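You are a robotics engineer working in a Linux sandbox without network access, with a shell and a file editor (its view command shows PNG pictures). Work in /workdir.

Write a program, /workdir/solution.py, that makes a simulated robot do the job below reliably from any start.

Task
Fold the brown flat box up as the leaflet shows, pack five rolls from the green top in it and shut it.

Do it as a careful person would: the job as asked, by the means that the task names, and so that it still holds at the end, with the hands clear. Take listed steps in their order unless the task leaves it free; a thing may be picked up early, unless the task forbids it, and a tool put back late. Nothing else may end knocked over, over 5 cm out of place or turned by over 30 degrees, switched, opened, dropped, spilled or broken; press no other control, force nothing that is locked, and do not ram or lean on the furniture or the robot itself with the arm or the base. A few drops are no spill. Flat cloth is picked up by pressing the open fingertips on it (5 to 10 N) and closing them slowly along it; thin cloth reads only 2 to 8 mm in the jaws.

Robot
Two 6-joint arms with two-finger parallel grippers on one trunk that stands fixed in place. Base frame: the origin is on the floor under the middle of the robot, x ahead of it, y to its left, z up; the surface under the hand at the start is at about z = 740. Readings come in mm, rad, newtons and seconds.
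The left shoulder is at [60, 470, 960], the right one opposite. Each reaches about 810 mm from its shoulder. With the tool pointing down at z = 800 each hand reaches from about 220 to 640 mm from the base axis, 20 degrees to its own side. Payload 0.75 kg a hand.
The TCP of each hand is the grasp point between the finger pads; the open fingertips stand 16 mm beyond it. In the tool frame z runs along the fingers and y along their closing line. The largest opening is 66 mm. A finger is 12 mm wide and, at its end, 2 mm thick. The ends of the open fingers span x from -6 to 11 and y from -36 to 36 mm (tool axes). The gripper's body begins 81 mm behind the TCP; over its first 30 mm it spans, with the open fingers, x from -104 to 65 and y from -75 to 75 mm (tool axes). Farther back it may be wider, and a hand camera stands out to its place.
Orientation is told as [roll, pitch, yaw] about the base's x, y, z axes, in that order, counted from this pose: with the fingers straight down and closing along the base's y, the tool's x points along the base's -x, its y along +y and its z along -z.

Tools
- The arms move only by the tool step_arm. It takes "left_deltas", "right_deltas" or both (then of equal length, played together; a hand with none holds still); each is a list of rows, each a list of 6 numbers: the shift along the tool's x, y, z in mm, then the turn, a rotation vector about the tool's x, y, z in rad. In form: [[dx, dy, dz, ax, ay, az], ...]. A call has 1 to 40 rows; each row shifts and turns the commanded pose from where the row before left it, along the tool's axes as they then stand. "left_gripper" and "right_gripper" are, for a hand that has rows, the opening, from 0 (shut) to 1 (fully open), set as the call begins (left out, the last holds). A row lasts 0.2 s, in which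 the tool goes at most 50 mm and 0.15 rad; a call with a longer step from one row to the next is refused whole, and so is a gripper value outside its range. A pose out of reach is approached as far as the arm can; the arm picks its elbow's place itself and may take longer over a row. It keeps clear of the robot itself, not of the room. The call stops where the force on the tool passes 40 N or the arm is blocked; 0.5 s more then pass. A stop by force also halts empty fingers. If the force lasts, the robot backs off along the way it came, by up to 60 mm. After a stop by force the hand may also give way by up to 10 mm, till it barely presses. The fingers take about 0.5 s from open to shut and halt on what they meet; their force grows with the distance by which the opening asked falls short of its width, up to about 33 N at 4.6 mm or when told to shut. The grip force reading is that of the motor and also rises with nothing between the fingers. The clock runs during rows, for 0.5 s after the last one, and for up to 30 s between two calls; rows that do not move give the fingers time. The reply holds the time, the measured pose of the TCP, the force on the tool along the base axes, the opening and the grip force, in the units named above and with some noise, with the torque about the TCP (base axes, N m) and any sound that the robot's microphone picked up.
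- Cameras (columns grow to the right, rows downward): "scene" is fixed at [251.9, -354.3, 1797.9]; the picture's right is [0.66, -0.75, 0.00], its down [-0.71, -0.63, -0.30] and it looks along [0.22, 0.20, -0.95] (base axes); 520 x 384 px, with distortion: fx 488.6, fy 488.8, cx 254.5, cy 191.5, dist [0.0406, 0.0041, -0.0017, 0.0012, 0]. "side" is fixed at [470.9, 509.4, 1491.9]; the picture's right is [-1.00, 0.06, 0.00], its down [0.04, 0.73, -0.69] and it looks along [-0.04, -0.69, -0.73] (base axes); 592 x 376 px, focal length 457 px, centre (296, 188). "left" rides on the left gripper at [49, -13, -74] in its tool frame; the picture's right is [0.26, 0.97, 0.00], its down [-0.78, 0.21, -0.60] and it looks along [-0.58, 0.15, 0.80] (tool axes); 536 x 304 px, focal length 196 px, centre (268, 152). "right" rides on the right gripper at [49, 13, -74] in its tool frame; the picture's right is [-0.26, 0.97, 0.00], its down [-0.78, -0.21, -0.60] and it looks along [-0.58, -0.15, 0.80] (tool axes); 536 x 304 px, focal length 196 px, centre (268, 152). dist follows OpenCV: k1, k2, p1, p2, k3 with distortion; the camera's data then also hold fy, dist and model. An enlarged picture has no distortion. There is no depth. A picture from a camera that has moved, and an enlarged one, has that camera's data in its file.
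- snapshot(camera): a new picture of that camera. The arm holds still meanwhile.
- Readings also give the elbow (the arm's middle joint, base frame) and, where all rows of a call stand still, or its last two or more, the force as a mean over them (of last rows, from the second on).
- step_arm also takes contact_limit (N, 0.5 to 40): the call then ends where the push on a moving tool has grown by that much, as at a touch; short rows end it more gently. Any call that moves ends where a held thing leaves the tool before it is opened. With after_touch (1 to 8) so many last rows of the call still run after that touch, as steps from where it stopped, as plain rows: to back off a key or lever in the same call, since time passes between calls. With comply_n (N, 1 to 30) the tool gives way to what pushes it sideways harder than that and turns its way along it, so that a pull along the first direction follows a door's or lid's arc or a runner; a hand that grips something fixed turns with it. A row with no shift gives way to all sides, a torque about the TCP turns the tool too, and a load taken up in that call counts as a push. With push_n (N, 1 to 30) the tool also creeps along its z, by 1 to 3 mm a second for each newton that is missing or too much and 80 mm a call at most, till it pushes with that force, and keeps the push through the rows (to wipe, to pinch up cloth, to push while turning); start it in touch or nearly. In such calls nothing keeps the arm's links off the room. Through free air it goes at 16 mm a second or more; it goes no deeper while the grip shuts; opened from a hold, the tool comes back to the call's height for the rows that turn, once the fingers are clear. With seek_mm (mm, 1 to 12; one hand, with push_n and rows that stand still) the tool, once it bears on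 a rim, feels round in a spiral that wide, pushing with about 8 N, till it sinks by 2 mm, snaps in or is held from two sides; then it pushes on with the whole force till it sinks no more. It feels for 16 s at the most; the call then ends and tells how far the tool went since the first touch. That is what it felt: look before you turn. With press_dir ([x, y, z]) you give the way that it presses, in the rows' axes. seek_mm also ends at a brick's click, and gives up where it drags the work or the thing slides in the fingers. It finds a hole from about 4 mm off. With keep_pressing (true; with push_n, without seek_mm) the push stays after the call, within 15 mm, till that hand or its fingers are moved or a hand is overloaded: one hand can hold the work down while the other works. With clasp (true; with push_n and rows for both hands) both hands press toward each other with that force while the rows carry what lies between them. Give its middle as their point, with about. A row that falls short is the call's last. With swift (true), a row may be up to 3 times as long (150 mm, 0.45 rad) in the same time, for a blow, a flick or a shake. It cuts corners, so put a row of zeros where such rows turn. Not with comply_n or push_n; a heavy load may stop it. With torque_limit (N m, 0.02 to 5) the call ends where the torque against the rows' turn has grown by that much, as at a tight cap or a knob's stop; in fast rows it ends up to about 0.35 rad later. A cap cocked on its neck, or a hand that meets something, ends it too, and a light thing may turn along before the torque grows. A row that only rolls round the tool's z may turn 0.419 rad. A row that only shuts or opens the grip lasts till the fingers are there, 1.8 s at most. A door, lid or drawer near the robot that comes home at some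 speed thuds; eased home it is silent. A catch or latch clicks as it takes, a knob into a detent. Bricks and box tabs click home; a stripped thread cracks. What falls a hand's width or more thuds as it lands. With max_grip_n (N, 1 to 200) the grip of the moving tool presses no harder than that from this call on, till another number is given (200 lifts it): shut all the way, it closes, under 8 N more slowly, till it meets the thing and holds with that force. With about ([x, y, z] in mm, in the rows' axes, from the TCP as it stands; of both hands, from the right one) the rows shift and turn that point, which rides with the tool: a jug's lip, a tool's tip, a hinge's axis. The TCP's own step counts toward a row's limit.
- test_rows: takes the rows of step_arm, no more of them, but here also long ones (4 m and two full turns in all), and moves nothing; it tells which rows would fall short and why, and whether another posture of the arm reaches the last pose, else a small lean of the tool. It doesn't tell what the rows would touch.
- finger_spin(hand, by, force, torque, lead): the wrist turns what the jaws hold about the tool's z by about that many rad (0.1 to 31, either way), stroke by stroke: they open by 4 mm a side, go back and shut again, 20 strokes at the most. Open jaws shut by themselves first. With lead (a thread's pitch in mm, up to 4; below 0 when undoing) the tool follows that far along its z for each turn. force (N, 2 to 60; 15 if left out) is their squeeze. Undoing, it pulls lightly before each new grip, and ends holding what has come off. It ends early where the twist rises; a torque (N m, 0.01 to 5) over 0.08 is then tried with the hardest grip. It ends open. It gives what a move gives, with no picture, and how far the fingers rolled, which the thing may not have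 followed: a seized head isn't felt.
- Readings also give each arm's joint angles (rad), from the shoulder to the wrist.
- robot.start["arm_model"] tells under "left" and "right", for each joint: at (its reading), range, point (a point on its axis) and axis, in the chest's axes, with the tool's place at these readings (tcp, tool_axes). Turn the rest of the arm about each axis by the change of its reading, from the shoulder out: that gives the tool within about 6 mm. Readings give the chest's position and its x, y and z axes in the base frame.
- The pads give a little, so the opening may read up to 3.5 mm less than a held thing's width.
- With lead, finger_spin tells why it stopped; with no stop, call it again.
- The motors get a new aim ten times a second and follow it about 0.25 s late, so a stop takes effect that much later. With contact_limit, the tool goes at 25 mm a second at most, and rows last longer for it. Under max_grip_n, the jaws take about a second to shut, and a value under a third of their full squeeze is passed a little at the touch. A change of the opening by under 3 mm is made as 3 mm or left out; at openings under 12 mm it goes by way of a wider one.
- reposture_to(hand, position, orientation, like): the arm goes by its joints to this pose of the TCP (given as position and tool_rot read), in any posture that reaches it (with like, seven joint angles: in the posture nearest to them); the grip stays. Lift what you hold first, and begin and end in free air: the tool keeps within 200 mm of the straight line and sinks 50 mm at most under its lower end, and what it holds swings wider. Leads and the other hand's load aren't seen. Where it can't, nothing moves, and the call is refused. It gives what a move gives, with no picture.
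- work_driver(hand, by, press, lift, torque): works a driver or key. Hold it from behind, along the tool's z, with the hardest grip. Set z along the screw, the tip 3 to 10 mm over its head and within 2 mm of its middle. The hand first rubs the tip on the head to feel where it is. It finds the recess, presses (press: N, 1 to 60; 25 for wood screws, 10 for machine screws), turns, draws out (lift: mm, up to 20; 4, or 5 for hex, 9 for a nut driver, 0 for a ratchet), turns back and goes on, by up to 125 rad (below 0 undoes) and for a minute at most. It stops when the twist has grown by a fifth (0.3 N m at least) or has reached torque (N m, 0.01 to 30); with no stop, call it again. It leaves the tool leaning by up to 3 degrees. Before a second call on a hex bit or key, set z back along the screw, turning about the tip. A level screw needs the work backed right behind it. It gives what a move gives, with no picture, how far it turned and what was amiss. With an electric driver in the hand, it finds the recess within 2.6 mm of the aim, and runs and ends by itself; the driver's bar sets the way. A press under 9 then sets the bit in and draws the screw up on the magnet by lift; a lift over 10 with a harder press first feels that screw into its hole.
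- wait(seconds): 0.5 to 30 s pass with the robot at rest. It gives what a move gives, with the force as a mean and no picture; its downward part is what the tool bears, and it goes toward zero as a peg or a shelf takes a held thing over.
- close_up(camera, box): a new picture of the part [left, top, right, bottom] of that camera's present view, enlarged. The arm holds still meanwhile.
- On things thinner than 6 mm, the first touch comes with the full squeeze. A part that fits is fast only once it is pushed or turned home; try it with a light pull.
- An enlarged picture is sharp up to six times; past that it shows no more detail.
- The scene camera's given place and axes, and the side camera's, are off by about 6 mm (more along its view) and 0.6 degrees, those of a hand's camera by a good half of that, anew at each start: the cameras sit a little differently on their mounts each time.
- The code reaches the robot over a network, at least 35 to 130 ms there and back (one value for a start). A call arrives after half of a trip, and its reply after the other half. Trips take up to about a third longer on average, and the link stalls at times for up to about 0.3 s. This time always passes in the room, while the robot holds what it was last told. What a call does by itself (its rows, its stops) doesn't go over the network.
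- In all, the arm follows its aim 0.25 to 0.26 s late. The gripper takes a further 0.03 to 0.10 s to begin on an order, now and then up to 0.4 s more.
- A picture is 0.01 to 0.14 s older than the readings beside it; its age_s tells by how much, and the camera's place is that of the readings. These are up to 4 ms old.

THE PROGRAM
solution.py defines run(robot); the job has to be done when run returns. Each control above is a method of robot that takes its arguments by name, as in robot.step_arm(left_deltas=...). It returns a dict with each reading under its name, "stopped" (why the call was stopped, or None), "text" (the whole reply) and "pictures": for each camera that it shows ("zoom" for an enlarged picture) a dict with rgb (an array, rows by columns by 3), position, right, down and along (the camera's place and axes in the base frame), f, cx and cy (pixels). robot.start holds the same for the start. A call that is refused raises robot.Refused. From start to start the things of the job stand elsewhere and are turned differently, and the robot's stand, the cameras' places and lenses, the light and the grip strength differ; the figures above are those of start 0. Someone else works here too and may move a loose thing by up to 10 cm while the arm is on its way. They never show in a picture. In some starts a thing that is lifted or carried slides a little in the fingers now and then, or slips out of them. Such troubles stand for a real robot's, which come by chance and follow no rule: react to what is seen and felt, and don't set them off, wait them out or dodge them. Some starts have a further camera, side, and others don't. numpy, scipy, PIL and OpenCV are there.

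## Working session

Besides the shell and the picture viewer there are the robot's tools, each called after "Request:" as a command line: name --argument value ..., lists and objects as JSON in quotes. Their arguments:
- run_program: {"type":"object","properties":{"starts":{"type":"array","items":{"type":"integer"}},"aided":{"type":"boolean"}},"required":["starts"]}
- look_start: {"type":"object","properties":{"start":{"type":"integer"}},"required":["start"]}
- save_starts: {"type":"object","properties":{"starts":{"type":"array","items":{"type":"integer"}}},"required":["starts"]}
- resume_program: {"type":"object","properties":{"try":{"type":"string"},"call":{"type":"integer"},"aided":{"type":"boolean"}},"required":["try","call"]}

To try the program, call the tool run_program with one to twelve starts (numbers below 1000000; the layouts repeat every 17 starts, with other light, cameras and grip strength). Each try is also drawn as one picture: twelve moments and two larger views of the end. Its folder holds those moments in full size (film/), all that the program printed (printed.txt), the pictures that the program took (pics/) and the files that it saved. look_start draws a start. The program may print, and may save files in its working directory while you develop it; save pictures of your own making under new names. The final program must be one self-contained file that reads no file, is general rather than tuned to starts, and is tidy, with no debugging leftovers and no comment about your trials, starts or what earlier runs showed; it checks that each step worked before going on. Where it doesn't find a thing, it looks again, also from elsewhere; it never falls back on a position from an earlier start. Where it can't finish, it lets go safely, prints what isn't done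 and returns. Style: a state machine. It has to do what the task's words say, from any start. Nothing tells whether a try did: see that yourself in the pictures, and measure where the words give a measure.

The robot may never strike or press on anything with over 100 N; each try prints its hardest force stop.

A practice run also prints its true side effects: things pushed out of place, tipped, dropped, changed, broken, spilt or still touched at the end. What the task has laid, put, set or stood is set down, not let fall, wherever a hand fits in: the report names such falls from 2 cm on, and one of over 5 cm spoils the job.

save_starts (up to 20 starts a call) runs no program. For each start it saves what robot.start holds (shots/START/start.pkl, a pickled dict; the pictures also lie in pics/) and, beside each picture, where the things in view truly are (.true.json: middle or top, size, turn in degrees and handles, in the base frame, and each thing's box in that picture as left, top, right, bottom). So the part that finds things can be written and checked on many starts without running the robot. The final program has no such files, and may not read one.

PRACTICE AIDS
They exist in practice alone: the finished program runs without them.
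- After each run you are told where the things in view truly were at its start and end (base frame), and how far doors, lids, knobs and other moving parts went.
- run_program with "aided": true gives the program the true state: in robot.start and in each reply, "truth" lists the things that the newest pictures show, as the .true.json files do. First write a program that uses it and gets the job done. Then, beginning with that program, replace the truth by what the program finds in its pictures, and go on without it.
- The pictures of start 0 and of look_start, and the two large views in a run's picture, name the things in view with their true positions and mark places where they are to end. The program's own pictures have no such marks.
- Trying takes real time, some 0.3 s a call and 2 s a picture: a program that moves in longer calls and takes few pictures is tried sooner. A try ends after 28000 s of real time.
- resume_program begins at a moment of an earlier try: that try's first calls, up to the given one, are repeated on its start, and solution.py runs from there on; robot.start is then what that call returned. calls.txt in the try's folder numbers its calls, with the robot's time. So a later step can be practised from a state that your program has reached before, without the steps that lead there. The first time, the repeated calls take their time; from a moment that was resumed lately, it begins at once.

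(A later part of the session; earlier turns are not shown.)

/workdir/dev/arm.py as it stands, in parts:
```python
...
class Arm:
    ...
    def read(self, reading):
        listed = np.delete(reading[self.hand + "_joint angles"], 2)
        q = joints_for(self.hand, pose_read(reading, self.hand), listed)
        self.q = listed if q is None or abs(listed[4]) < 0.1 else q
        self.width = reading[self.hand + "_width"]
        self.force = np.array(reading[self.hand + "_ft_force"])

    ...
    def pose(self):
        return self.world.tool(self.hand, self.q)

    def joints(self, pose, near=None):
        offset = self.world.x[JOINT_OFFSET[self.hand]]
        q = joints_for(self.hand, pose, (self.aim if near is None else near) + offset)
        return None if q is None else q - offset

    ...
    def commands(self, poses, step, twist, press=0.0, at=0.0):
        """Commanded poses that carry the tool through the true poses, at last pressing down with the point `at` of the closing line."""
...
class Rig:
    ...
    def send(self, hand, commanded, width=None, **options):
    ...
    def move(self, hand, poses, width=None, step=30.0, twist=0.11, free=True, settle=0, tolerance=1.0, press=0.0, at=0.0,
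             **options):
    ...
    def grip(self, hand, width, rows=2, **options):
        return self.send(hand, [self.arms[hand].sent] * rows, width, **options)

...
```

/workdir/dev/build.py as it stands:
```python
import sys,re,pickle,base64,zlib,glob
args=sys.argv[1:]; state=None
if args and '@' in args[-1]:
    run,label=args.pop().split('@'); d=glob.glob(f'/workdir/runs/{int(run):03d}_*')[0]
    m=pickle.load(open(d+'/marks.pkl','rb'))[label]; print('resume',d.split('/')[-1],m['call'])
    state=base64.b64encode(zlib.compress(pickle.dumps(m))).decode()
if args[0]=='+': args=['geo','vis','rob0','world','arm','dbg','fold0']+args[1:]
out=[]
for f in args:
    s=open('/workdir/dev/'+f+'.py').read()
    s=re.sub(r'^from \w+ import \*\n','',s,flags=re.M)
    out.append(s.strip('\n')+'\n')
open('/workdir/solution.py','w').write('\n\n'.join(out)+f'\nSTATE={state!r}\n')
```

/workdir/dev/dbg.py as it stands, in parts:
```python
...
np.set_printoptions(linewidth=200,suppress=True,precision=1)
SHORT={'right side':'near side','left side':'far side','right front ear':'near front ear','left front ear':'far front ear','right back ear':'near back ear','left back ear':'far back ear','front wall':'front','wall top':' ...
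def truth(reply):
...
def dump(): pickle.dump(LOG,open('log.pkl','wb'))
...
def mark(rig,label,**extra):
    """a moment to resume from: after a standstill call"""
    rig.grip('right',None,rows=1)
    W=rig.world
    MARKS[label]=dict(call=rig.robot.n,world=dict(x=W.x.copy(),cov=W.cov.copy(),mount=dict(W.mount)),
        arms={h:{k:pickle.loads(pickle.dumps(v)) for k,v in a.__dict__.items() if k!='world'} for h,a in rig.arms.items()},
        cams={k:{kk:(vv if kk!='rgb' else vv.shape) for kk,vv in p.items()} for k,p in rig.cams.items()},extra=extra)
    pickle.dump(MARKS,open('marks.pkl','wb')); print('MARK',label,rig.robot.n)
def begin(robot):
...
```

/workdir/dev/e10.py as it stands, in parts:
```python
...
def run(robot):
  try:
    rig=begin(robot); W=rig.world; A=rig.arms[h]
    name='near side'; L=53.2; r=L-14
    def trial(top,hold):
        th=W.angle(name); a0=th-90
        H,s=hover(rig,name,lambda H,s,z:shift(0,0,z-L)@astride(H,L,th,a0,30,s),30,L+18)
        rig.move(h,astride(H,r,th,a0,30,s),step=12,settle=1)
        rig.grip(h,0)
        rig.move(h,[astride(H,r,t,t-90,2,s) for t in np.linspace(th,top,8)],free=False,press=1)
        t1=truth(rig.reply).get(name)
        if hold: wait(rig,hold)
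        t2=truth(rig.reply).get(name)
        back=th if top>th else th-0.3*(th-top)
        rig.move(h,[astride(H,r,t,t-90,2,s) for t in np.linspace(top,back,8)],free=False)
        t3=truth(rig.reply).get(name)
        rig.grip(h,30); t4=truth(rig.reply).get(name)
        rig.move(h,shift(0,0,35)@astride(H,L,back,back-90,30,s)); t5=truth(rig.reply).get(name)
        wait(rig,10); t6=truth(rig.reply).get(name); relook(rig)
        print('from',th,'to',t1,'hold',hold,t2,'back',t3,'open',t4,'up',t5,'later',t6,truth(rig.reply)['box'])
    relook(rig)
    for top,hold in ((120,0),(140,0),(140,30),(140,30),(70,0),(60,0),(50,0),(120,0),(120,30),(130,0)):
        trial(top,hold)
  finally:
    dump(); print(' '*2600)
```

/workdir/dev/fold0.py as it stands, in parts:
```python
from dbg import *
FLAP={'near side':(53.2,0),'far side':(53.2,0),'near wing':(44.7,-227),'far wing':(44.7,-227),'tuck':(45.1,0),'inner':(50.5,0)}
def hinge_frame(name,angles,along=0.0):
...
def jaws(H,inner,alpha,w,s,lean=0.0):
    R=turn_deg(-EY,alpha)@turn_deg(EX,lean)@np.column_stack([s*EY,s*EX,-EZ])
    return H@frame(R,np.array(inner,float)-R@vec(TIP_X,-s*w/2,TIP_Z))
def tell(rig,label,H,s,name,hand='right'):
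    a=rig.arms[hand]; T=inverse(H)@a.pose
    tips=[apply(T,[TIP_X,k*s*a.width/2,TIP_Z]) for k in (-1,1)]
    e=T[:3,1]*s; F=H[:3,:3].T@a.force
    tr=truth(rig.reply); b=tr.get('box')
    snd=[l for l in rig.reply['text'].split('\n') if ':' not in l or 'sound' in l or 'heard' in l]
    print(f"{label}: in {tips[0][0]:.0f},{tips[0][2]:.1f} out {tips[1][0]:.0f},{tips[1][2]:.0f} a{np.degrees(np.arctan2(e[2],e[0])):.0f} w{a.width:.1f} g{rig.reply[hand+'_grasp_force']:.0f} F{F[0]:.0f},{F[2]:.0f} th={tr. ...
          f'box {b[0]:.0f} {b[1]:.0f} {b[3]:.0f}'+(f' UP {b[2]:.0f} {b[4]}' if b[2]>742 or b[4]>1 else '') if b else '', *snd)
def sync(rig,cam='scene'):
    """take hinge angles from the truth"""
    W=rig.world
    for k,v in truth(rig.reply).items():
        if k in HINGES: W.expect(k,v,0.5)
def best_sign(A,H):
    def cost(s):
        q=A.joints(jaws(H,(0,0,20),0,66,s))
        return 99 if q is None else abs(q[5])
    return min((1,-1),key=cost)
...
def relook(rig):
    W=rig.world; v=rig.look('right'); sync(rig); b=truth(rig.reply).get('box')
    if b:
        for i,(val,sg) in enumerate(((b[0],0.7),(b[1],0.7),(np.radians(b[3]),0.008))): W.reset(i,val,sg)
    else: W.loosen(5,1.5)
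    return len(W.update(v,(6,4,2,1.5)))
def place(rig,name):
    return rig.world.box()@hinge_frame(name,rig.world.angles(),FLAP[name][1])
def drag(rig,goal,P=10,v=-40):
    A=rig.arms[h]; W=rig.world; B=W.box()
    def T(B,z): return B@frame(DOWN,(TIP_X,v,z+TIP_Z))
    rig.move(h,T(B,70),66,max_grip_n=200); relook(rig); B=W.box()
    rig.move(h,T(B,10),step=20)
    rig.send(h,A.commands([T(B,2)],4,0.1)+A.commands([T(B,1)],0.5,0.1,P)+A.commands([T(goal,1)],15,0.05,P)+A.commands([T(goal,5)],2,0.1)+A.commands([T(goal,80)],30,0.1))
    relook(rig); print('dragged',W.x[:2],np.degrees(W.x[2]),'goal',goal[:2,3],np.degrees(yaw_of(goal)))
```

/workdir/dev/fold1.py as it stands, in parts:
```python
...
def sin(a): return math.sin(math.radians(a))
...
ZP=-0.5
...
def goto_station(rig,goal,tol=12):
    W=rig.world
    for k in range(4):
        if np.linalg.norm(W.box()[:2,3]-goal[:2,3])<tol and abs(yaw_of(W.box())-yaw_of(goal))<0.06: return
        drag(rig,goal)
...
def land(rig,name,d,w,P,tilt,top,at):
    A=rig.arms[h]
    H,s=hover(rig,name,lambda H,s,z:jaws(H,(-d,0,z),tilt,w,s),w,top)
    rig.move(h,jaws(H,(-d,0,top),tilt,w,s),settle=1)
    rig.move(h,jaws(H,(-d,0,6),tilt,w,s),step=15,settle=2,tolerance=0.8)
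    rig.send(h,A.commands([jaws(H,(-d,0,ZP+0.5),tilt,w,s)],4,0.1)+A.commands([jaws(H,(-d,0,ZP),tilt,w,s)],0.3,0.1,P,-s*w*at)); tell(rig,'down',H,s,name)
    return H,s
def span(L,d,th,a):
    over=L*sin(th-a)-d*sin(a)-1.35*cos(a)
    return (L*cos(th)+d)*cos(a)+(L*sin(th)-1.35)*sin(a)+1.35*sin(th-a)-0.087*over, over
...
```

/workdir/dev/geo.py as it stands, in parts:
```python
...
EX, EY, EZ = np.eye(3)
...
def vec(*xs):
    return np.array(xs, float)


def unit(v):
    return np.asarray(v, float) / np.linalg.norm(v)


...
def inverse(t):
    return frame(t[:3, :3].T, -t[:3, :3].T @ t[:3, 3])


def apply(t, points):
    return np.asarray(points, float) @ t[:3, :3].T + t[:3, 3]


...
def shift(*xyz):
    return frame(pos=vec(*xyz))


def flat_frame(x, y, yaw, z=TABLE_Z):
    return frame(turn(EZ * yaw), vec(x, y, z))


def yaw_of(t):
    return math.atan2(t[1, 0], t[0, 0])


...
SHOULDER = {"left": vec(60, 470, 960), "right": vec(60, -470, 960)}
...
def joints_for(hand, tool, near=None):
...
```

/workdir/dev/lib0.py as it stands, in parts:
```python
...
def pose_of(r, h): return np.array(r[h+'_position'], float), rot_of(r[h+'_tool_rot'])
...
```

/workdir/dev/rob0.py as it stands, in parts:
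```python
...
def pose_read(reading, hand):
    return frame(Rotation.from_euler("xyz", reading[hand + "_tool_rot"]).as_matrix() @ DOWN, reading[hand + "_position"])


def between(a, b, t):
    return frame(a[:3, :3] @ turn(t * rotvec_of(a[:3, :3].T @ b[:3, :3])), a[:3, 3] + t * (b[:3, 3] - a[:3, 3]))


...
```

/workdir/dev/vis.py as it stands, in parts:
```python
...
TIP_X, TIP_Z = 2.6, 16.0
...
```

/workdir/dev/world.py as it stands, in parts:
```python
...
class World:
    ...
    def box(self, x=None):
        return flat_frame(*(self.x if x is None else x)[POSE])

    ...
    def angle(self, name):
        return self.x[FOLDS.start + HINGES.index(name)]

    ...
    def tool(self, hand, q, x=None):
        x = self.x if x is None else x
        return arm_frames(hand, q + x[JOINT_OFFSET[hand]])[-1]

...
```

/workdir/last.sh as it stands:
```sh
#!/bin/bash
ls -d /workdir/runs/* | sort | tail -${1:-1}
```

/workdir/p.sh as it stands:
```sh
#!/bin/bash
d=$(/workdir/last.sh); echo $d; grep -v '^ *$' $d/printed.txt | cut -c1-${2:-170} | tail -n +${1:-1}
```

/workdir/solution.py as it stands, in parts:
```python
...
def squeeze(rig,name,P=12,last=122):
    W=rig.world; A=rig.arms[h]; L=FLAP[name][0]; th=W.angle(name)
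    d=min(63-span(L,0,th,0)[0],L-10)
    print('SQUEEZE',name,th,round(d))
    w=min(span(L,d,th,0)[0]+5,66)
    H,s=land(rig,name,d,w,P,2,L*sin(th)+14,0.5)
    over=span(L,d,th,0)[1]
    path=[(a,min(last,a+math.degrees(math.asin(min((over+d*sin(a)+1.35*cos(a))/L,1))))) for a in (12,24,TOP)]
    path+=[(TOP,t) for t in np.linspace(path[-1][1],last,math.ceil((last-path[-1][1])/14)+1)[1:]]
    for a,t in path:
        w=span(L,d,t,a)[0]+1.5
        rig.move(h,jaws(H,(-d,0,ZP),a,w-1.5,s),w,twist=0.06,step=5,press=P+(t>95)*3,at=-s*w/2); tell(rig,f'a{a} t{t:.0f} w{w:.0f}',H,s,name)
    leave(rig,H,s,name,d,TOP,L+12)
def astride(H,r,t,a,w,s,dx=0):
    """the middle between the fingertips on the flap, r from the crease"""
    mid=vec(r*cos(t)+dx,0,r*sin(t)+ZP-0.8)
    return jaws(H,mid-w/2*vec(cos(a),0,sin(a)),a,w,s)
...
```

```bash
cd /workdir; ./p.sh 1
```

```text
/workdir/runs/018_start2
from 83.10161244968855 to 117.9 hold 0 117.9 back 83.3 open 81.3 up 81.3 later 81.3 (501.0, -362.0, 742.0, -1.0, 0)
from 82.6725942226621 to 136.9 hold 0 136.9 back 83.2 open 81.3 up 81.3 later 81.3 (500.0, -362.0, 742.0, 0.0, 0)
from 82.33846226911753 to 136.3 hold 30 136.7 back 82.5 open 81.3 up 81.3 later 81.3 (499.0, -359.0, 742.0, 0.0, 0)
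from 82.5859634184986 to 136.2 hold 30 136.3 back 82.8 open 81.3 up 81.3 later 81.3 (499.0, -358.0, 742.0, 0.0, 0)
from 82.49823287816274 to 69.3 hold 0 69.3 back 76.6 open 76.7 up 76.7 later 76.7 (506.0, -355.0, 742.0, 0.0, 0)
from 77.02783858403507 to 57.6 hold 0 57.6 back 70.3 open 70.4 up 70.4 later 70.4 (515.0, -354.0, 742.0, 0.0, 0)
from 71.1254512605596 to 45.9 hold 0 45.9 back 61.5 open 64.3 up 64.3 later 64.3 (526.0, -355.0, 742.0, 0.0, 0)
from 65.47860387324461 to 117.7 hold 0 117.7 back 63.9 open 64.3 up 64.3 later 64.3 (535.0, -363.0, 742.0, -1.0, 0)
Traceback (most recent call last):
  File "solution.py", line 936, in run
    trial(top,hold)
    ~~~~~^^^^^^^^^^
  File "solution.py", line 928, in trial
    rig.move(h,[astride(H,r,t,t-90,2,s) for t in np.linspace(top,back,8)],free=False)
    ~~~~~~~~^^^^^^^^^^^^^^^^^^^^^^^^^^^^^^^^^^^^^^^^^^^^^^^^^^^^^^^^^^^^^^^^^^^^^^^^^
  File "solution.py", line 654, in move
    self.send(hand, arm.commands(poses if isinstance(poses, list) else [poses], step, twist, press, at), width, **options)
    ~~~~~~~~~^^^^^^^^^^^^^^^^^^^^^^^^^^^^^^^^^^^^^^^^^^^^^^^^^^^^^^^^^^^^^^^^^^^^^^^^^^^^^^^^^^^^^^^^^^^^^^^^^^^^^^^^^^^^^
  File "solution.py", line 737, in send_logged
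    r=_send(self,hand,commanded,width,**o); a=self.arms[hand]
  File "solution.py", line 642, in send
    raise RuntimeError(short[0])
RuntimeError: right hand out of reach, approached as far as the arm can: row 15 (row 15: the arm can't take that pose from this posture; short by 3.0 mm and 0.035 rad)
```

```bash
cd /workdir/dev; cat > e11.py <<'E'
from fold1 import *
FLAP['far side']=(53.2,45)
def resync(rig):
    A=rig.arms[h]; r=rig.reply
    rig.reply=rig.robot.reposture_to(hand=h,position=list(r[h+'_position']),orientation=list(r[h+'_tool_rot']))
    A.sent=pose_read(r,h); A.read(rig.reply); A.aim=A.q.copy(); A.lag=A.q-joints_for(h,A.sent,A.q); A.press=0
def lever2(rig,name,P,push):
    W=rig.world; A=rig.arms[h]; L=FLAP[name][0]; th=max(W.angle(name),0)
    top=max(L*sin(th)+14,30)
    d=9 if th<8 else min(62-span(L,0,th,0)[0],22)
    w=min(span(L,d,th,0)[0]+4,66)
    print('LEVER',name,th,round(d),P,push)
    H,s=land(rig,name,d,w,14,-2.4 if th<3 else -1.5,top,0.25 if th<3 else 0.45)
    rig.grip(h,w-22,rows=1,max_grip_n=7); tell(rig,'grip',H,s,name)
    w1=A.width; d1=d-(w-w1)/2; a0=-2
    for a in ((10,22,34) if push else (34,)):
        w0=A.width
        o=dict(push_n=push,press_dir=[float(x) for x in jaws(H,(0,0,0),(a+a0)/2,w0,s)[:3,:3].T@-EZ],keep_pressing=True) if push else {}
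        rig.move(h,jaws(H,(-d1,0,ZP-0.5),a,w0,s),twist=0.03,step=5,press=P,at=-s*w0/2,**o); tell(rig,f't{a}',H,s,name); a0=a
        print('   ',(A.aim-A.q)*1e3,np.degrees(A.q))
    if push and th<3: print([l for l in rig.reply['text'].split('\n') if 'joint' not in l and 'left' not in l and 'chest' not in l][:14])
    w0=A.width
    rig.move(h,jaws(H,(-d1,0,ZP),20,w0,s),twist=0.08,step=8,press=6,at=-s*w0/2); tell(rig,f'back',H,s,name)
    rig.send(h,A.commands([jaws(H,(-d1,0,ZP),4,66,s)],12,0.1,3,-s*33)+A.commands([jaws(H,(-d1,0,5),4,66,s)],4,0.1)+A.commands([jaws(H,(-d,0,L+12),4,66,s)],25,0.1),66,max_grip_n=200)
    tell(rig,'up',H,s,name); sync(rig)
    if push: resync(rig)
def run(robot):
  try:
    rig=begin(robot); W=rig.world; A=rig.arms[h]
    goto_station(rig,flat_frame(425,-335,0))
    mark(rig,'station')
    lever2(rig,'far side',14,9)
    lever2(rig,'far side',18,0)
    lever2(rig,'far side',14,9)
    lever2(rig,'near side',10,9)
    lever2(rig,'near side',10,0)
  finally:
    dump(); print(' '*2600)
E
python3 build.py + fold1 e11
```

```text
(no output)
```

Request:
run_program --starts '[2]' --aided true

```text
start 2: the program ran to its end; ended at 146 s after 89 calls; force stops 0; side effects: none; picture: runs/019_start2/film.png
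truly, at the start (base frame, mm): brown flat box middle [435.0, -249.0, 741.0], turned 179.0 degrees; roll middle [347.0, 76.0, 750.0], turned -33.0 degrees; brown flat box inside top [435.0, -250.0, 743.0], turned 179.0 degrees; roll middle [310.0, -24.0, 750.0], turned -65.0 degrees; roll middle [440.0, -20.0, 750.0], turned 10.0 degrees; roll middle [447.0, 82.0, 750.0], turned 29.0 degrees; roll middle [556.0, 22.0, 750.0], turned 82.0 degrees; brown flat box right side middle [302.0, -246.0, 741.0], turned to 0.0 degrees (shut 90.0, open 0.0); brown flat box front wall middle [437.0, -140.0, 741.0], turned to -0.0 degrees (shut 90.0, open 0.0); brown flat box back wall middle [433.0, -357.0, 741.0], turned to -0.0 degrees (shut 90.0, open 0.0); brown flat box right front ear middle [304.0, -139.0, 741.0], turned to -0.0 degrees (shut 90.0, open 0.0); brown flat box wall top middle [438.0, -111.0, 741.0], turned to -0.0 degrees (shut 90.0, open 0.0); brown flat box right back ear middle [300.0, -354.0, 741.0], turned to 0.0 degrees (shut 90.0, open 0.0); brown flat box inner wall middle [438.0, -81.0, 741.0], turned to -0.0 degrees (shut 90.0, open 0.0); brown flat box left side middle [568.0, -251.0, 741.0], turned to 0.0 degrees (shut 90.0, open 0.0); brown flat box left front ear middle [570.0, -144.0, 741.0], turned to -0.0 degrees (shut 90.0, open 0.0)
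truly, at the end (base frame, mm): brown flat box middle [413.0, -327.0, 742.0], turned -179.0 degrees; roll middle [347.0, 76.0, 750.0], turned -33.0 degrees; brown flat box inside top [413.0, -328.0, 743.0], turned -179.0 degrees; roll middle [310.0, -24.0, 750.0], turned -65.0 degrees; roll middle [440.0, -20.0, 750.0], turned 10.0 degrees; roll middle [447.0, 82.0, 750.0], turned 29.0 degrees; roll middle [556.0, 22.0, 750.0], turned 82.0 degrees; brown flat box right side middle [281.0, -329.0, 750.0], turned to 17.8 degrees (shut 90.0, open 0.0); brown flat box right front ear middle [280.0, -221.0, 750.0], turned to 0.3 degrees (shut 90.0, open 0.0); brown flat box right back ear middle [283.0, -436.0, 750.0], turned to 0.4 degrees (shut 90.0, open 0.0); brown flat box front wall middle [411.0, -219.0, 742.0], turned to 0.1 degrees (shut 90.0, open 0.0); brown flat box back wall middle [415.0, -435.0, 742.0], turned to -0.0 degrees (shut 90.0, open 0.0); brown flat box wall top middle [411.0, -189.0, 742.0], turned to 0.0 degrees (shut 90.0, open 0.0); brown flat box inner wall middle [410.0, -159.0, 742.0], turned to 0.0 degrees (shut 90.0, open 0.0); brown flat box right lid wing middle [294.0, -543.0, 742.0], turned to 0.1 degrees (shut 90.0, open 0.0); brown flat box lid middle [416.0, -538.0, 741.0], turned to 0.0 degrees (shut 90.0, open 0.0)
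truly, parts that move: brown flat box right side turns from 90 (shut) to 0 (open) degrees: 0 at the start, 0 to 41.7 on the way, 17.8 at the end; brown flat box front wall turns from 90 (shut) to 0 (open) degrees: -0 at the start, -0 to 0.2 on the way, 0.1 at the end; brown flat box back wall turns from 90 (shut) to 0 (open) degrees: -0 at the start, -0 to 0.1 on the way, -0 at the end; brown flat box right front ear turns from 90 (shut) to 0 (open) degrees: -0 at the start, -0 to 0.3 on the way, 0.3 at the end; brown flat box wall top turns from 90 (shut) to 0 (open) degrees: -0 at the start, -0 to -0 on the way, 0 at the end; brown flat box right back ear turns from 90 (shut) to 0 (open) degrees: 0 at the start, 0 to 0.4 on the way, 0.4 at the end; brown flat box inner wall turns from 90 (shut) to 0 (open) degrees: -0 at the start, -0 to -0 on the way, 0 at the end; brown flat box left side turns from 90 (shut) to 0 (open) degrees: 0 at the start, 0 to 60.8 on the way, 28.2 at the end
```

```bash
cd /workdir; ./p.sh 6 600
```

```text
/workdir/runs/019_start2
dragged [ 429.7 -307.6] -0.5371534429822177 goal [ 425. -335.] 0.0
dragged [ 425.9 -327.1] -0.16010185562450893 goal [ 425. -335.] 0.0
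MARK station 18
LEVER far side 0 9 14 9
down: in -8,-2.1 out 58,-5 a-2 w66.1 g0 F3,15 th=0.2 box 426 -327 0
grip: in -5,-2.6 out 54,-5 a-2 w58.9 g7 F-6,16 th=0.2 box 428 -326 0
t10: in -5,-1.6 out 52,9 a10 w58.1 g5 F12,14 th=14.0 box 428 -327 0
    [ 1.2 -0.3 -2.1 -9.3  7.6  6.4] [ 22.5  43.1  83.1  -4.2  42.4 -63.1]
t22: in -3,-0.8 out 39,16 a21 w45.2 g0 F7,14 th=2.6 box 429 -326 -1
    [ -3.9  -1.4  -3.9 -12.5  -3.9 -13.2] [ 25.   37.8  95.8 -18.1  26.1 -47.5]
t34: in -3,0.1 out 33,25 a35 w44.5 g0 F7,12 th=2.6 box 429 -326 -1
    [ -0.6  -0.2  -0.1  35.7   7.9 -72.5] [ 27.6  35.  107.  -65.6  14.1   2.1]
['t: 49.4', 'right_position: [531.9, -273.0, 770.2]', 'right_tool_rot: [-0.595, -0.075, 1.538]', 'right_ft_force: [7.0, 2.9, 11.5]', 'right_still pressing with: 9', 'right_ft_torque: [-0.4, 0.2, -0.22]', 'right_width: 44.5', 'right_grasp_force: 0.1', 'right_elbow: [256.1, -367.9, 1171.0]']
back: in -4,-1.3 out 39,15 a21 w45.6 g0 F-14,19 th=2.6 box 429 -326 0
up: in -9,60.3 out 57,65 a4 w66.1 g0 F-3,-6 th=2.6 box 429 -326 0
LEVER far side 2.6 9 18 0
down: in -6,-2.3 out 60,-5 a-2 w66.1 g0 F16,21 th=2.6 box 429 -326 0
grip: in -5,-2.1 out 52,-4 a-2 w57.8 g6 F-3,20 th=2.9 box 430 -326 0
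t34: in -9,0.1 out 37,30 a33 w55.1 g5 F8,17 th=41.8 box 424 -326 -1
    [ -2.6   9.  -10.9 -38.7  -5.6  17.8] [ 27.3  35.  105.5 -56.6  15.3  -8.5]
back: in -4,-0.1 out 44,17 a19 w50.2 g4 F-10,11 th=24.0 box 424 -326 -1
up: in -12,60.4 out 54,64 a3 w66.1 g0 F-3,-7 th=16.8 box 421 -326 -1
LEVER far side 16.8 12 14 9
down: in -14,-2.0 out 52,-4 a-2 w66.1 g0 F6,25 th=16.8 box 421 -326 -1
grip: in -14,-2.1 out 49,-4 a-2 w62.7 g5 F-1,24 th=16.8 box 422 -326 -1
t10: in -13,-0.8 out 47,9 a9 w60.8 g4 F11,14 th=31.4 box 422 -326 -1
    [-1.4  2.7 -5.2 -3.5 -9.5  0.3] [ 23.   41.9  85.4  -4.9  42.3 -61.3]
t22: in -12,0.0 out 42,21 a22 w57.8 g6 F14,12 th=46.8 box 422 -326 -1
    [-2.9  4.6 -5.4 -4.8 -7.9 -2.9] [ 25.4  36.6  97.8 -19.9  25.7 -45.6]
t34: in -10,0.8 out 35,31 a34 w53.6 g4 F10,10 th=60.8 box 422 -326 -1
    [ -0.8   3.6  -2.6 -12.5   1.7  -8.6] [ 28.   34.  107.9 -62.9  15.1  -0.6]
back: in -5,0.4 out 39,17 a20 w47.1 g8 F-9,11 th=39.2 box 416 -328 0
up: in -12,59.7 out 54,64 a4 w66.1 g0 F-2,-7 th=28.5 box 414 -329 0
LEVER near side 0.2 9 10 9
down: in -7,-0.1 out 59,-3 a-2 w65.7 g0 F-3,24 th=0.2 box 414 -329 0
grip: in -7,0.0 out 58,-3 a-3 w64.6 g5 F-1,28 th=0.2 box 413 -328 0
t10: in -1,0.3 out 43,8 a10 w45.2 g0 F4,12 th=0.2 box 408 -327 0
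    [ 5.6 -4.   6.   0.5  0.7 -1. ] [ 28.9  18.7 133.3   8.6  34.8 -66.8]
t22: in -6,0.0 out 35,17 a22 w43.7 g0 F13,15 th=0.2 box 412 -326 0
    [-5.4  1.3 -0.4  7.5 -8.4 -7.9] [ 25.2  25.2 122.8  11.5  51.1 -72.4]
t34: in -8,-0.3 out 28,24 a34 w43.3 g0 F15,14 th=0.2 box 414 -326 0
    [-4.9  4.5 -3.4 10.   3.1 -3.9] [ 22.5  32.  113.5  13.2  64.8 -75.4]
['t: 120.4', 'right_position: [305.8, -323.5, 765.6]', 'right_tool_rot: [0.555, 0.003, 1.555]', 'right_ft_force: [-14.8, -3.7, 14.5]', 'right_still pressing with: 9', 'right_ft_torque: [-0.03, -0.3, 0.02]', 'right_width: 43.3', 'right_grasp_force: 0.1', 'right_elbow: [253.9, -390.1, 1182.0]']
back: in -8,0.6 out 34,16 a20 w44.8 g0 F-11,-1 th=0.2 box 414 -326 0
up: in -10,68.3 out 55,73 a4 w65.7 g0 F2,-8 th=0.4 box 415 -327 0
LEVER near side 0.4 9 10 0
down: in -6,-0.1 out 60,-3 a-2 w66.1 g1 F3,22 th=0.4 box 415 -327 0
grip: in -5,-0.1 out 55,-3 a-3 w59.7 g5 F-0,23 th=0.4 box 413 -327 1
t34: in -5,-0.3 out 42,31 a34 w56.6 g6 F15,20 th=41.7 box 414 -327 1
    [ 1.2  2.2 -3.5 11.6  3.8 -3.2] [ 22.9  30.8 115.1  13.4  64.5 -75.3]
back: in -3,0.2 out 49,20 a20 w56.2 g6 F-7,9 th=25.5 box 414 -327 1
up: in -9,64.1 out 57,69 a4 w66.1 g0 F3,-7 th=17.8 box 413 -327 1
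```

```bash
cd /workdir/dev; cat > fold1.py <<'E'
from fold0 import *
FLAP['far side']=(53.2,45)
FLAP['far wing']=(44.7,-245)
def sin(a): return math.sin(math.radians(a))
def cos(a): return math.cos(math.radians(a))
ZP=-0.5
TOP=34
def goto_station(rig,goal,tol=12,v=-40):
    W=rig.world
    for k in range(4):
        if np.linalg.norm(W.box()[:2,3]-goal[:2,3])<tol and abs(yaw_of(W.box())-yaw_of(goal))<0.06: return
        drag(rig,goal,v=v)
def hover(rig,name,pose_of,w,top):
    A=rig.arms[h]; H=place(rig,name); s=best_sign(A,H)
    goal=pose_of(H,s,top)
    if np.linalg.norm(A.pose[:2,3]-goal[:2,3])>70 or A.pose[:3,1]@goal[:3,1]<0.8:
        up=A.pose.copy(); up[2,3]=max(up[2,3],850)
        rig.move(h,[up,pose_of(H,s,95)],w,max_grip_n=200)
    rig.move(h,goal,w,max_grip_n=200)
    relook(rig); H=place(rig,name)
    return H,s
def pin_force(H):
    out=unit(H[:2,3]-SHOULDER[h][:2])@H[:2,0]
    return np.interp(out,(-0.7,0,0.7),(11,13,18))
def land(rig,name,d,w,P,tilt,top,at):
    A=rig.arms[h]
    H,s=hover(rig,name,lambda H,s,z:jaws(H,(-d,0,z),tilt,w,s),w,top)
    rig.move(h,jaws(H,(-d,0,top),tilt,w,s),settle=1)
    rig.move(h,jaws(H,(-d,0,5),tilt,w,s),step=15,settle=2,tolerance=0.8)
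    rig.send(h,A.commands([jaws(H,(-d,0,ZP+0.5),tilt,w,s)],4,0.1)+A.commands([jaws(H,(-d,0,ZP),tilt,w,s)],0.3,0.1,P,-s*w*at)); tell(rig,'down',H,s,name)
    return H,s
def span(L,d,th,a):
    over=L*sin(th-a)-d*sin(a)-1.35*cos(a)
    return (L*cos(th)+d)*cos(a)+(L*sin(th)-1.35)*sin(a)+1.35*sin(th-a)-0.087*over, over
def inner_tip(rig,H,s):
    A=rig.arms[h]
    return apply(inverse(H)@A.pose,[TIP_X,-s*A.width/2,TIP_Z])
def leave(rig,H,s,name,d,back,top):
    A=rig.arms[h]; w=A.width
    rig.move(h,jaws(H,(-d,0,ZP),back,w,s),twist=0.09,step=9,press=6,at=-s*w/2); tell(rig,'back',H,s,name)
    rig.send(h,A.commands([jaws(H,(-d,0,ZP),min(back,5),66,s)],25,0.14,2,-s*33)+A.commands([jaws(H,(-d,0,5),4,66,s)],5,0.1)
             +A.commands([jaws(H,(-d,0,top),4,66,s)],25,0.1),66,max_grip_n=200)
    tell(rig,'up',H,s,name); sync(rig)
def lever(rig,name):
    W=rig.world; A=rig.arms[h]; L=FLAP[name][0]; th=max(W.angle(name),0)
    top=max(L*sin(th)+14,30)
    d=min(62.5-span(L,0,th,0)[0],18 if th>8 else 12)
    w=min(span(L,d,th,0)[0]+4,66)
    print('LEVER',name,round(th),round(d))
    H,s=land(rig,name,d,w,14,-2.4 if th<6 else -1.5,top,0.25 if th<6 else 0.45)
    rig.grip(h,w-22,rows=1,max_grip_n=7); tell(rig,'grip',H,s,name)
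    w0=A.width; d=-inner_tip(rig,H,s)[0]; P=pin_force(H); a=0
    if rig.reply['right_grasp_force']>2:
        a=20
        rig.send(h,A.commands([jaws(H,(-d,0,ZP-0.5),8,w0,s)],5,0.03,max(P,14),-s*w0/2)
                 +A.commands([jaws(H,(-d,0,ZP-0.5),TOP,w0-2-th/4,s)],5,0.04,P,-s*w0/2)); tell(rig,'rolled',H,s,name)
    leave(rig,H,s,name,d,a,L+12)
def squeeze(rig,name,last=118):
    W=rig.world; A=rig.arms[h]; L=FLAP[name][0]; th=W.angle(name)
    d=min(62-span(L,0,th,0)[0],L-12)
    print('SQUEEZE',name,round(th),round(d))
    w=min(span(L,d,th,0)[0]+5,66)
    H,s=land(rig,name,d,w,13,2,L*sin(th)+14,0.5); P=pin_force(H)
    over=span(L,d,th,0)[1]
    path=[(a,min(last,a+math.degrees(math.asin(min((over+d*sin(a)+1.35*cos(a))/L,1))))) for a in (4,14,24,TOP)]
    path+=[(TOP,t) for t in np.linspace(path[-1][1],last,math.ceil((last-path[-1][1])/16)+1)[1:]]
    for a,t in path:
        w=span(L,d,t,a)[0]
        rig.move(h,jaws(H,(-d,0,ZP-0.5),a,w,s),w,twist=0.05,step=5,press=P+(t>90)*3,at=-s*w/2,max_grip_n=20); tell(rig,f'a{a} t{t:.0f} w{w:.0f}',H,s,name)
    leave(rig,H,s,name,d,6,L+12)
def astride(H,r,t,a,w,s,lean=0):
    """the middle between the fingertips on the flap, r from the crease"""
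    mid=vec(r*cos(t),0,r*sin(t)+ZP-0.8)
    return jaws(H,mid-w/2*vec(cos(a),0,sin(a)),a,w,s,lean)
def best_lean(A,H,s):
    return max((0,10,-10),key=lambda l:min(min(abs(A.joints(jaws(H,(-20,0,30),a,2,s,l))[4]) for a in (25,32,39,46,52)),0.4)-abs(l)*1e-3)
def crease(rig,name,end=167,force=15):
    W=rig.world; A=rig.arms[h]; L=FLAP[name][0]; th=W.angle(name)
    r=L-13; a0=max(th-90,-12); H=place(rig,name); lean=best_lean(A,H,best_sign(A,H))
    print('CREASE',name,round(th),lean)
    w=np.interp(th,(40,75),(44,26))
    H,s=hover(rig,name,lambda H,s,z:shift(0,0,z-L)@astride(H,L,th,a0,w,s,lean),w,L+18)
    rig.move(h,[shift(0,0,14)@astride(H,L-6,th,a0,w,s,lean),astride(H,r-2,th,a0,w,s,lean)],step=12,settle=1); tell(rig,'astride',H,s,name)
    rig.move(h,[astride(H,r-2,th+(a0+90-th)*k,a0,2,s,lean) for k in (0,0.5,1)],0,step=12,free=False); tell(rig,'grip',H,s,name)
    top=141 if L>50 else 138
    rig.move(h,[astride(H,r,t,t-90,2,s,lean) for t in np.linspace(a0+95,top,14)],free=False,press=2); tell(rig,f'top',H,s,name)
    def on(t,a,w):
        p=vec(r*cos(t)+1.0*sin(t),0,r*sin(t)-1.0*cos(t)+ZP-0.8)
        return jaws(H,p-w*vec(cos(a),0,sin(a)),a,w,s,lean*a/50)
    rig.move(h,on(top,top-92,12),12,free=False,press=7,at=s*6); tell(rig,f'open',H,s,name)
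    rig.move(h,on(top+3,32,22),22,twist=0.06,free=False,press=10,at=s*11); tell(rig,f'open',H,s,name)
    for t in np.linspace(top+3,end,4 if end>155 else 2)[1:]:
        a=math.degrees(math.asin((r*sin(t)-3)/22))*0.5 if t>155 else 18
        rig.move(h,on(t,a,22),step=5,twist=0.07,press=np.interp(t,(top,end),(10,force)),at=s*11); tell(rig,f'flat{t:.0f}',H,s,name)
    rig.move(h,[on(t,10,22) for t in (140,120,100)]+[shift(0,0,30)@on(88,5,22)],step=8,free=False); tell(rig,'up',H,s,name); sync(rig)
def fold(rig,name,target=85,**kw):
    for k in range(8):
        th=rig.world.angle(name)
        if th>target: break
        if th<24: lever(rig,name)
        elif th<43: squeeze(rig,name)
        else: crease(rig,name,**kw)
E
cat > e7.py <<'E'
from fold1 import *
def run(robot):
  try:
    rig=begin(robot); W=rig.world
    for name in ('far side','near side'):
        goto_station(rig,flat_frame(425,-335,0))
        fold(rig,name,75,end=150,force=16)
        mark(rig,name)
    goto_station(rig,flat_frame(425,-335,0),v=0)
    mark(rig,'sides')
  finally:
    dump(); print(' '*2600)
E
python3 build.py + fold1 e7 19@station
```

```text
resume 019_start2 18
```

Request:
resume_program --try "019_start2" --call 18 --aided true

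```text
start 2: the program ran to its end; ended at 291 s after 178 calls; force stops 0; side effects: none; picture: runs/020_start2/film.png
truly, at the start (base frame, mm): brown flat box middle [435.0, -249.0, 741.0], turned 179.0 degrees; roll middle [347.0, 76.0, 750.0], turned -33.0 degrees; brown flat box inside top [435.0, -250.0, 743.0], turned 179.0 degrees; roll middle [310.0, -24.0, 750.0], turned -65.0 degrees; roll middle [440.0, -20.0, 750.0], turned 10.0 degrees; roll middle [447.0, 82.0, 750.0], turned 29.0 degrees; roll middle [556.0, 22.0, 750.0], turned 82.0 degrees; brown flat box right side middle [302.0, -246.0, 741.0], turned to 0.0 degrees (shut 90.0, open 0.0); brown flat box front wall middle [437.0, -140.0, 741.0], turned to -0.0 degrees (shut 90.0, open 0.0); brown flat box back wall middle [433.0, -357.0, 741.0], turned to -0.0 degrees (shut 90.0, open 0.0); brown flat box right front ear middle [304.0, -139.0, 741.0], turned to -0.0 degrees (shut 90.0, open 0.0); brown flat box wall top middle [438.0, -111.0, 741.0], turned to -0.0 degrees (shut 90.0, open 0.0); brown flat box right back ear middle [300.0, -354.0, 741.0], turned to 0.0 degrees (shut 90.0, open 0.0); brown flat box inner wall middle [438.0, -81.0, 741.0], turned to -0.0 degrees (shut 90.0, open 0.0); brown flat box left side middle [568.0, -251.0, 741.0], turned to 0.0 degrees (shut 90.0, open 0.0); brown flat box left front ear middle [570.0, -144.0, 741.0], turned to -0.0 degrees (shut 90.0, open 0.0)
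truly, at the end (base frame, mm): brown flat box middle [454.0, -333.0, 742.0], turned 179.0 degrees; roll middle [347.0, 76.0, 750.0], turned -33.0 degrees; brown flat box inside top [454.0, -334.0, 743.0], turned 179.0 degrees; roll middle [310.0, -24.0, 750.0], turned -65.0 degrees; roll middle [440.0, -20.0, 750.0], turned 10.0 degrees; roll middle [447.0, 82.0, 750.0], turned 29.0 degrees; roll middle [556.0, 22.0, 750.0], turned 82.0 degrees; brown flat box right side middle [343.0, -331.0, 768.0], turned to 79.9 degrees (shut 90.0, open 0.0); brown flat box right front ear middle [344.0, -223.0, 768.0], turned to -0.6 degrees (shut 90.0, open 0.0); brown flat box right back ear middle [341.0, -438.0, 768.0], turned to -0.5 degrees (shut 90.0, open 0.0); brown flat box front wall middle [456.0, -224.0, 742.0], turned to 0.1 degrees (shut 90.0, open 0.0); brown flat box back wall middle [452.0, -441.0, 742.0], turned to -0.0 degrees (shut 90.0, open 0.0); brown flat box wall top middle [456.0, -195.0, 742.0], turned to 0.0 degrees (shut 90.0, open 0.0); brown flat box inner wall middle [457.0, -165.0, 742.0], turned to 0.0 degrees (shut 90.0, open 0.0); brown flat box right lid wing middle [328.0, -545.0, 742.0], turned to 0.2 degrees (shut 90.0, open 0.0); brown flat box left side middle [583.0, -335.0, 756.0], turned to 33.6 degrees (shut 90.0, open 0.0)
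truly, parts that move: brown flat box right side turns from 90 (shut) to 0 (open) degrees: 0 at the start, 0 to 141.5 on the way, 79.9 at the end; brown flat box front wall turns from 90 (shut) to 0 (open) degrees: -0 at the start, -0 to 0.3 on the way, 0.1 at the end; brown flat box back wall turns from 90 (shut) to 0 (open) degrees: -0 at the start, -0.4 to 0.2 on the way, -0 at the end; brown flat box right front ear turns from 90 (shut) to 0 (open) degrees: -0 at the start, -9.3 to 0.3 on the way, -0.6 at the end; brown flat box wall top turns from 90 (shut) to 0 (open) degrees: -0 at the start, -0.1 to -0 on the way, 0 at the end; brown flat box right back ear turns from 90 (shut) to 0 (open) degrees: 0 at the start, -9.4 to 0.5 on the way, -0.5 at the end; brown flat box inner wall turns from 90 (shut) to 0 (open) degrees: -0 at the start, -0 to -0 on the way, 0 at the end; brown flat box left side turns from 90 (shut) to 0 (open) degrees: 0 at the start, 0 to 71.5 on the way, 33.6 at the end
```

```bash
cd /workdir; ./p.sh 1
```

```text
/workdir/runs/020_start2
LEVER far side 0 9
down: in -9,-2.4 out 57,-5 a-2 w65.7 g0 F-7,15 th=0.2 box 426 -327 0
grip: in -6,-2.7 out 54,-5 a-2 w60.0 g4 F-2,16 th=0.1 box 429 -327 0
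rolled: in -7,-0.2 out 30,23 a32 w43.7 g0 F4,10 th=0.1 box 423 -327 -1
back: in -8,-0.8 out 34,14 a20 w44.5 g0 F-11,9 th=0.1 box 423 -327 -1
up: in -4,65.4 out 62,70 a4 w66.1 g0 F-4,-6 th=0.1 box 423 -326 -1
LEVER far side 0 9
down: in -7,-2.1 out 59,-5 a-2 w66.1 g0 F-11,14 th=0.1 box 423 -326 -1
grip: in -4,-2.0 out 54,-4 a-2 w57.8 g7 F-9,16 th=0.2 box 425 -326 -1
rolled: in -8,0.2 out 31,25 a33 w46.0 g0 F2,13 th=7.6 box 419 -325 -2
back: in -6,-0.3 out 34,14 a19 w42.9 g0 F-14,8 th=7.6 box 420 -325 -2
up: in -3,68.9 out 63,74 a4 w66.1 g0 F-2,-6 th=7.6 box 420 -323 -2
LEVER far side 8 10
down: in -8,-1.8 out 58,-4 a-1 w66.1 g0 F0,17 th=7.6 box 420 -323 -2
grip: in -6,-1.8 out 54,-3 a-1 w59.7 g7 F2,18 th=7.6 box 423 -323 -2
rolled: in -8,1.1 out 33,28 a33 w49.4 g10 F9,8 th=39.7 box 410 -323 -3
back: in -8,0.4 out 38,17 a20 w49.0 g9 F-10,10 th=26.5 box 411 -327 -2
up: in -5,68.6 out 61,73 a4 w66.1 g0 F-3,-6 th=17.7 box 412 -325 -2
LEVER far side 18 13
down: in -13,-1.4 out 53,-3 a-1 w66.1 g0 F-7,20 th=17.7 box 412 -325 -2
grip: in -12,-1.7 out 49,-3 a-1 w61.2 g5 F1,23 th=17.8 box 413 -325 -2
rolled: in -14,1.3 out 29,29 a33 w50.5 g5 F11,8 th=57.7 box 403 -324 -3
back: in -11,0.7 out 33,16 a19 w46.7 g6 F-12,8 th=39.0 box 399 -325 -3
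up: in -10,67.9 out 55,73 a4 w65.7 g0 F-4,-6 th=26.3 box 400 -324 -2
SQUEEZE far side 26 16
down: in -13,-1.2 out 53,2 a2 w65.7 g0 F-12,16 th=26.3 box 400 -324 -2
a4 t32 w61: in -14,-1.0 out 46,4 a5 w60.0 g0 F17,11 th=26.3 box 398 -326 -2
a14 t45 w59: in -19,-0.1 out 39,14 a13 w60.0 g0 F15,11 th=34.5 box 393 -326 -3
a24 t58 w57: in -20,0.4 out 33,23 a23 w57.4 g1 F14,11 th=46.3 box 391 -326 -3
a34 t71 w54: in -19,1.0 out 26,30 a33 w53.6 g0 F9,11 th=54.4 box 387 -326 -3
a34 t87 w43: in -18,2.0 out 22,29 a34 w47.9 g16 F10,14 th=47.6 box 380 -328 -2
a34 t102 w30: in -18,2.0 out 21,29 a34 w47.9 g20 F18,18 th=48.2 box 380 -328 -2
a34 t118 w15: in -20,1.7 out 19,29 a35 w47.9 g19 F18,20 th=48.9 box 378 -327 -2
back: in -10,4.4 out 27,8 a6 w37.2 g18 F-13,14 th=24.3 box 380 -329 -1
up: in -13,67.9 out 53,73 a4 w65.7 g0 F-1,-6 th=22.8 box 382 -328 -1
LEVER far side 23 15
down: in -17,-1.3 out 49,-3 a-2 w66.1 g1 F2,21 th=22.8 box 382 -328 -1
grip: in -16,-1.2 out 47,-3 a-2 w62.7 g7 F-5,21 th=22.9 box 383 -328 -1
rolled: in -19,1.8 out 25,30 a33 w51.7 g5 F10,8 th=71.5 box 378 -328 -2
back: in -14,1.1 out 28,16 a19 w44.5 g2 F-7,7 th=46.1 box 367 -331 -1
up: in -16,67.0 out 50,72 a4 w66.1 g0 F-2,-7 th=33.3 box 365 -330 0
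SQUEEZE far side 33 19
down: in -21,-0.8 out 45,1 a2 w66.1 g0 F-2,19 th=26.2 box 361 -331 0
a4 t39 w61: in -20,-0.3 out 42,4 a4 w62.7 g6 F15,10 th=29.6 box 362 -332 0
a14 t53 w58: in -22,0.0 out 34,13 a13 w58.1 g0 F15,12 th=41.4 box 357 -333 0
a24 t68 w54: in -23,0.9 out 27,22 a23 w54.0 g0 F12,11 th=53.0 box 353 -333 0
a34 t82 w49: in -22,1.7 out 19,28 a33 w48.6 g0 F11,8 th=59.7 box 347 -334 0
a34 t94 w40: in -21,1.9 out 16,26 a33 w44.5 g16 F15,18 th=57.7 box 343 -335 1
a34 t106 w29: in -21,2.0 out 16,27 a34 w44.5 g19 F16,23 th=58.4 box 343 -335 0
a34 t118 w19: in -24,1.7 out 13,27 a34 w44.5 g20 F15,24 th=58.5 box 340 -334 0
back: in -17,3.4 out 22,7 a6 w38.8 g19 F-13,16 th=33.3 box 344 -334 1
up: in -17,68.5 out 48,73 a4 w65.7 g0 F-2,-7 th=30.9 box 345 -333 2
SQUEEZE far side 31 18
down: in -19,-0.8 out 46,2 a2 w65.7 g0 F3,21 th=27.0 box 343 -334 2
a4 t36 w61: in -19,-0.1 out 43,5 a5 w62.3 g5 F15,11 th=30.7 box 343 -334 2
a14 t50 w58: in -21,0.4 out 35,14 a14 w57.8 g0 F15,11 th=44.3 box 339 -335 2
a24 t64 w55: in -21,1.1 out 29,23 a23 w54.3 g0 F11,12 th=56.7 box 337 -335 2
a34 t78 w51: in -21,1.8 out 21,29 a33 w50.5 g0 F12,8 th=68.8 box 335 -335 1
a34 t91 w41: in -21,1.6 out 15,25 a33 w42.9 g6 F10,18 th=62.4 box 324 -337 2
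a34 t105 w30: in -21,1.8 out 14,25 a34 w42.6 g18 F14,23 th=62.9 box 323 -337 2
a34 t118 w17: in -21,2.0 out 13,26 a35 w42.2 g18 F20,23 th=63.9 box 323 -337 2
back: in -11,0.6 out 9,3 a5 w20.1 g6 F-13,13 th=69.4 box 335 -335 2
up: in -18,66.0 out 47,71 a4 w65.7 g0 F-3,-7 th=35.1 box 329 -337 3
MARK far side 129
dragged [ 413.1 -333.4] 0.7517995364951956 goal [ 425. -335.] 0.0
LEVER near side 0 9
down: in -11,0.4 out 54,-3 a-3 w65.0 g0 F4,18 th=0.2 box 413 -333 1
grip: in -10,0.3 out 53,-3 a-3 w63.8 g6 F2,18 th=0.3 box 412 -333 1
rolled: in -5,0.2 out 31,24 a33 w43.7 g0 F9,12 th=0.1 box 407 -333 1
back: in -9,0.5 out 31,15 a20 w42.9 g0 F-5,8 th=0.1 box 410 -333 1
up: in -10,64.9 out 55,70 a4 w66.1 g0 F2,-9 th=0.4 box 416 -333 1
LEVER near side 0 9
down: in -8,0.3 out 57,-3 a-3 w65.7 g0 F-4,20 th=0.4 box 416 -332 1
grip: in -7,0.3 out 54,-3 a-3 w61.2 g9 F-2,18 th=0.3 box 415 -333 1
rolled: in -7,0.0 out 41,32 a33 w57.8 g4 F14,24 th=42.2 box 415 -333 1
back: in -6,0.7 out 48,21 a20 w58.1 g6 F-5,7 th=26.4 box 416 -333 0
up: in -7,63.6 out 58,69 a4 w66.1 g0 F2,-10 th=17.3 box 418 -332 0
LEVER near side 17 13
down: in -14,0.3 out 52,-2 a-2 w66.1 g0 F2,23 th=17.3 box 418 -332 0
grip: in -13,0.2 out 50,-2 a-2 w63.1 g6 F1,24 th=17.1 box 418 -332 0
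rolled: in -13,0.1 out 33,31 a34 w55.5 g6 F14,27 th=63.1 box 417 -332 0
back: in -12,0.4 out 41,20 a20 w55.9 g6 F-4,10 th=44.0 box 420 -332 0
up: in -14,64.4 out 52,69 a4 w65.7 g0 F2,-9 th=29.6 box 424 -332 0
SQUEEZE near side 30 17
down: in -18,0.5 out 48,3 a2 w65.7 g0 F1,18 th=29.6 box 424 -332 0
a4 t35 w61: in -17,0.2 out 46,5 a4 w62.3 g5 F6,14 th=33.4 box 423 -332 0
a14 t49 w59: in -15,0.3 out 41,15 a14 w58.1 g0 F10,20 th=47.1 box 423 -332 0
a24 t63 w55: in -15,0.2 out 35,23 a24 w54.7 g0 F15,23 th=60.7 box 423 -332 0
a34 t76 w52: in -14,0.0 out 28,28 a34 w50.9 g0 F18,25 th=73.6 box 423 -332 0
a34 t90 w41: in -13,-0.4 out 20,22 a34 w39.5 g0 F18,31 th=86.9 box 424 -332 0
a34 t104 w30: in -12,-0.3 out 10,15 a34 w27.0 g0 F20,30 th=101.1 box 425 -332 0
a34 t118 w17: in -12,-0.3 out -1,7 a34 w13.7 g0 F22,29 th=115.7 box 425 -332 0
back: in -16,0.5 out -0,2 a7 w16.3 g0 F-6,4 th=87.8 box 429 -332 0
up: in -16,63.3 out 50,68 a4 w66.1 g0 F2,-7 th=58.0 box 437 -332 0
CREASE near side 58 0
astride: in 3,34.2 out 38,27 a-12 w35.0 g0 F7,5 th=58.0 box 437 -332 0
grip: in 7,34.9 out 9,35 a-12 w1.9 g33 F9,6 th=78.1 box 435 -332 0
top: in -32,19.9 out -30,22 a51 w2.3 g33 F15,7 th=138.2 box 443 -331 0
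open: in -41,11.1 out -32,21 a48 w13.3 g4 F-10,3 th=138.4 box 445 -331 0
open: in -52,7.0 out -32,19 a31 w23.6 g5 F-8,6 th=138.5 box 446 -331 0
flat150: in -56,11.5 out -33,18 a17 w23.6 g4 F-5,15 th=141.5 box 446 -331 0
up: in -19,65.3 out 3,67 a5 w22.4 g0 F-11,-3 th=79.9 box 454 -333 -1
MARK near side 195
MARK sides 196
```

```bash
cd /workdir/dev; python3 - <<'E'
s=open('fold1.py').read()
s=s.replace('''def inner_tip(''','''def resync(rig):
    A=rig.arms[h]; r=rig.reply
    rig.reply=rig.robot.reposture_to(hand=h,position=list(r[h+'_position']),orientation=list(r[h+'_tool_rot']))
    A.sent=pose_read(r,h); A.read(rig.reply); A.aim=A.q.copy(); A.lag=A.q-joints_for(h,A.sent,A.q); A.press=0
def pushing(pose,n):
    return dict(push_n=n,press_dir=[float(x) for x in -pose[2,:3]],keep_pressing=True)
PUSH=11
def inner_tip(''')
s=s.replace('''    tell(rig,'up',H,s,name); sync(rig)
def lever''','''    tell(rig,'up',H,s,name); sync(rig); t=rig.reply['t']; print('  miss',A.pose[:3,3]-rig.world.tool(h,A.aim)[:3,3]); resync(rig); print('  resync',rig.reply['t']-t)
def lever''')
s=s.replace('''        rig.send(h,A.commands([jaws(H,(-d,0,ZP-0.5),8,w0,s)],5,0.03,max(P,14),-s*w0/2)
                 +A.commands([jaws(H,(-d,0,ZP-0.5),TOP,w0-2-th/4,s)],5,0.04,P,-s*w0/2)); tell(rig,'rolled',H,s,name)
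''','''        rig.send(h,A.commands([jaws(H,(-d,0,ZP),6,w0,s)],5,0.025,P,-s*w0/2)+A.commands([jaws(H,(-d,0,ZP),16,w0-1-th/8,s)],5,0.03,P,-s*w0/2),**pushing(jaws(H,(0,0,0),7,w0,s),PUSH)); tell(rig,'half',H,s,name)
        if A.width>w0-13:
            rig.move(h,jaws(H,(-d,0,ZP),TOP,w0-2-th/4,s),step=5,twist=0.035,press=P,at=-s*w0/2,**pushing(jaws(H,(0,0,0),25,w0,s),PUSH)); tell(rig,'rolled',H,s,name)
        else: a=8
''')
s=s.replace("d=min(62.5-span(L,0,th,0)[0],18 if th>8 else 12)","d=min(61-span(L,0,th,0)[0],18 if th>8 else 12)").replace("w=min(span(L,d,th,0)[0]+4,66)","w=min(span(L,d,th,0)[0]+5,66)")
s=s.replace("""        rig.move(h,jaws(H,(-d,0,ZP-0.5),a,w,s),w,twist=0.05,step=5,press=P+(t>90)*3,at=-s*w/2,max_grip_n=20)""","""        p=jaws(H,(-d,0,ZP),a,w,s)
        rig.move(h,p,w,twist=0.04,step=5,press=P+(t>90)*3,at=-s*w/2,max_grip_n=20,**pushing(between(A.pose,p,0.5),PUSH+(t>80)*4))""")
s=s.replace("d=min(62-span(L,0,th,0)[0],L-12)","d=min(60.5-span(L,0,th,0)[0],L-12)").replace("w=min(span(L,d,th,0)[0]+5,66)\n    H,s=land(rig,name,d,w,13,2","w=min(span(L,d,th,0)[0]+6,66)\n    H,s=land(rig,name,d,w,13,2")
s=s.replace("(11,13,18)","(10,13,17)")
open('fold1.py','w').write(s)
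E
python3 build.py + fold1 e7 19@station
```

```text
resume 019_start2 18
```

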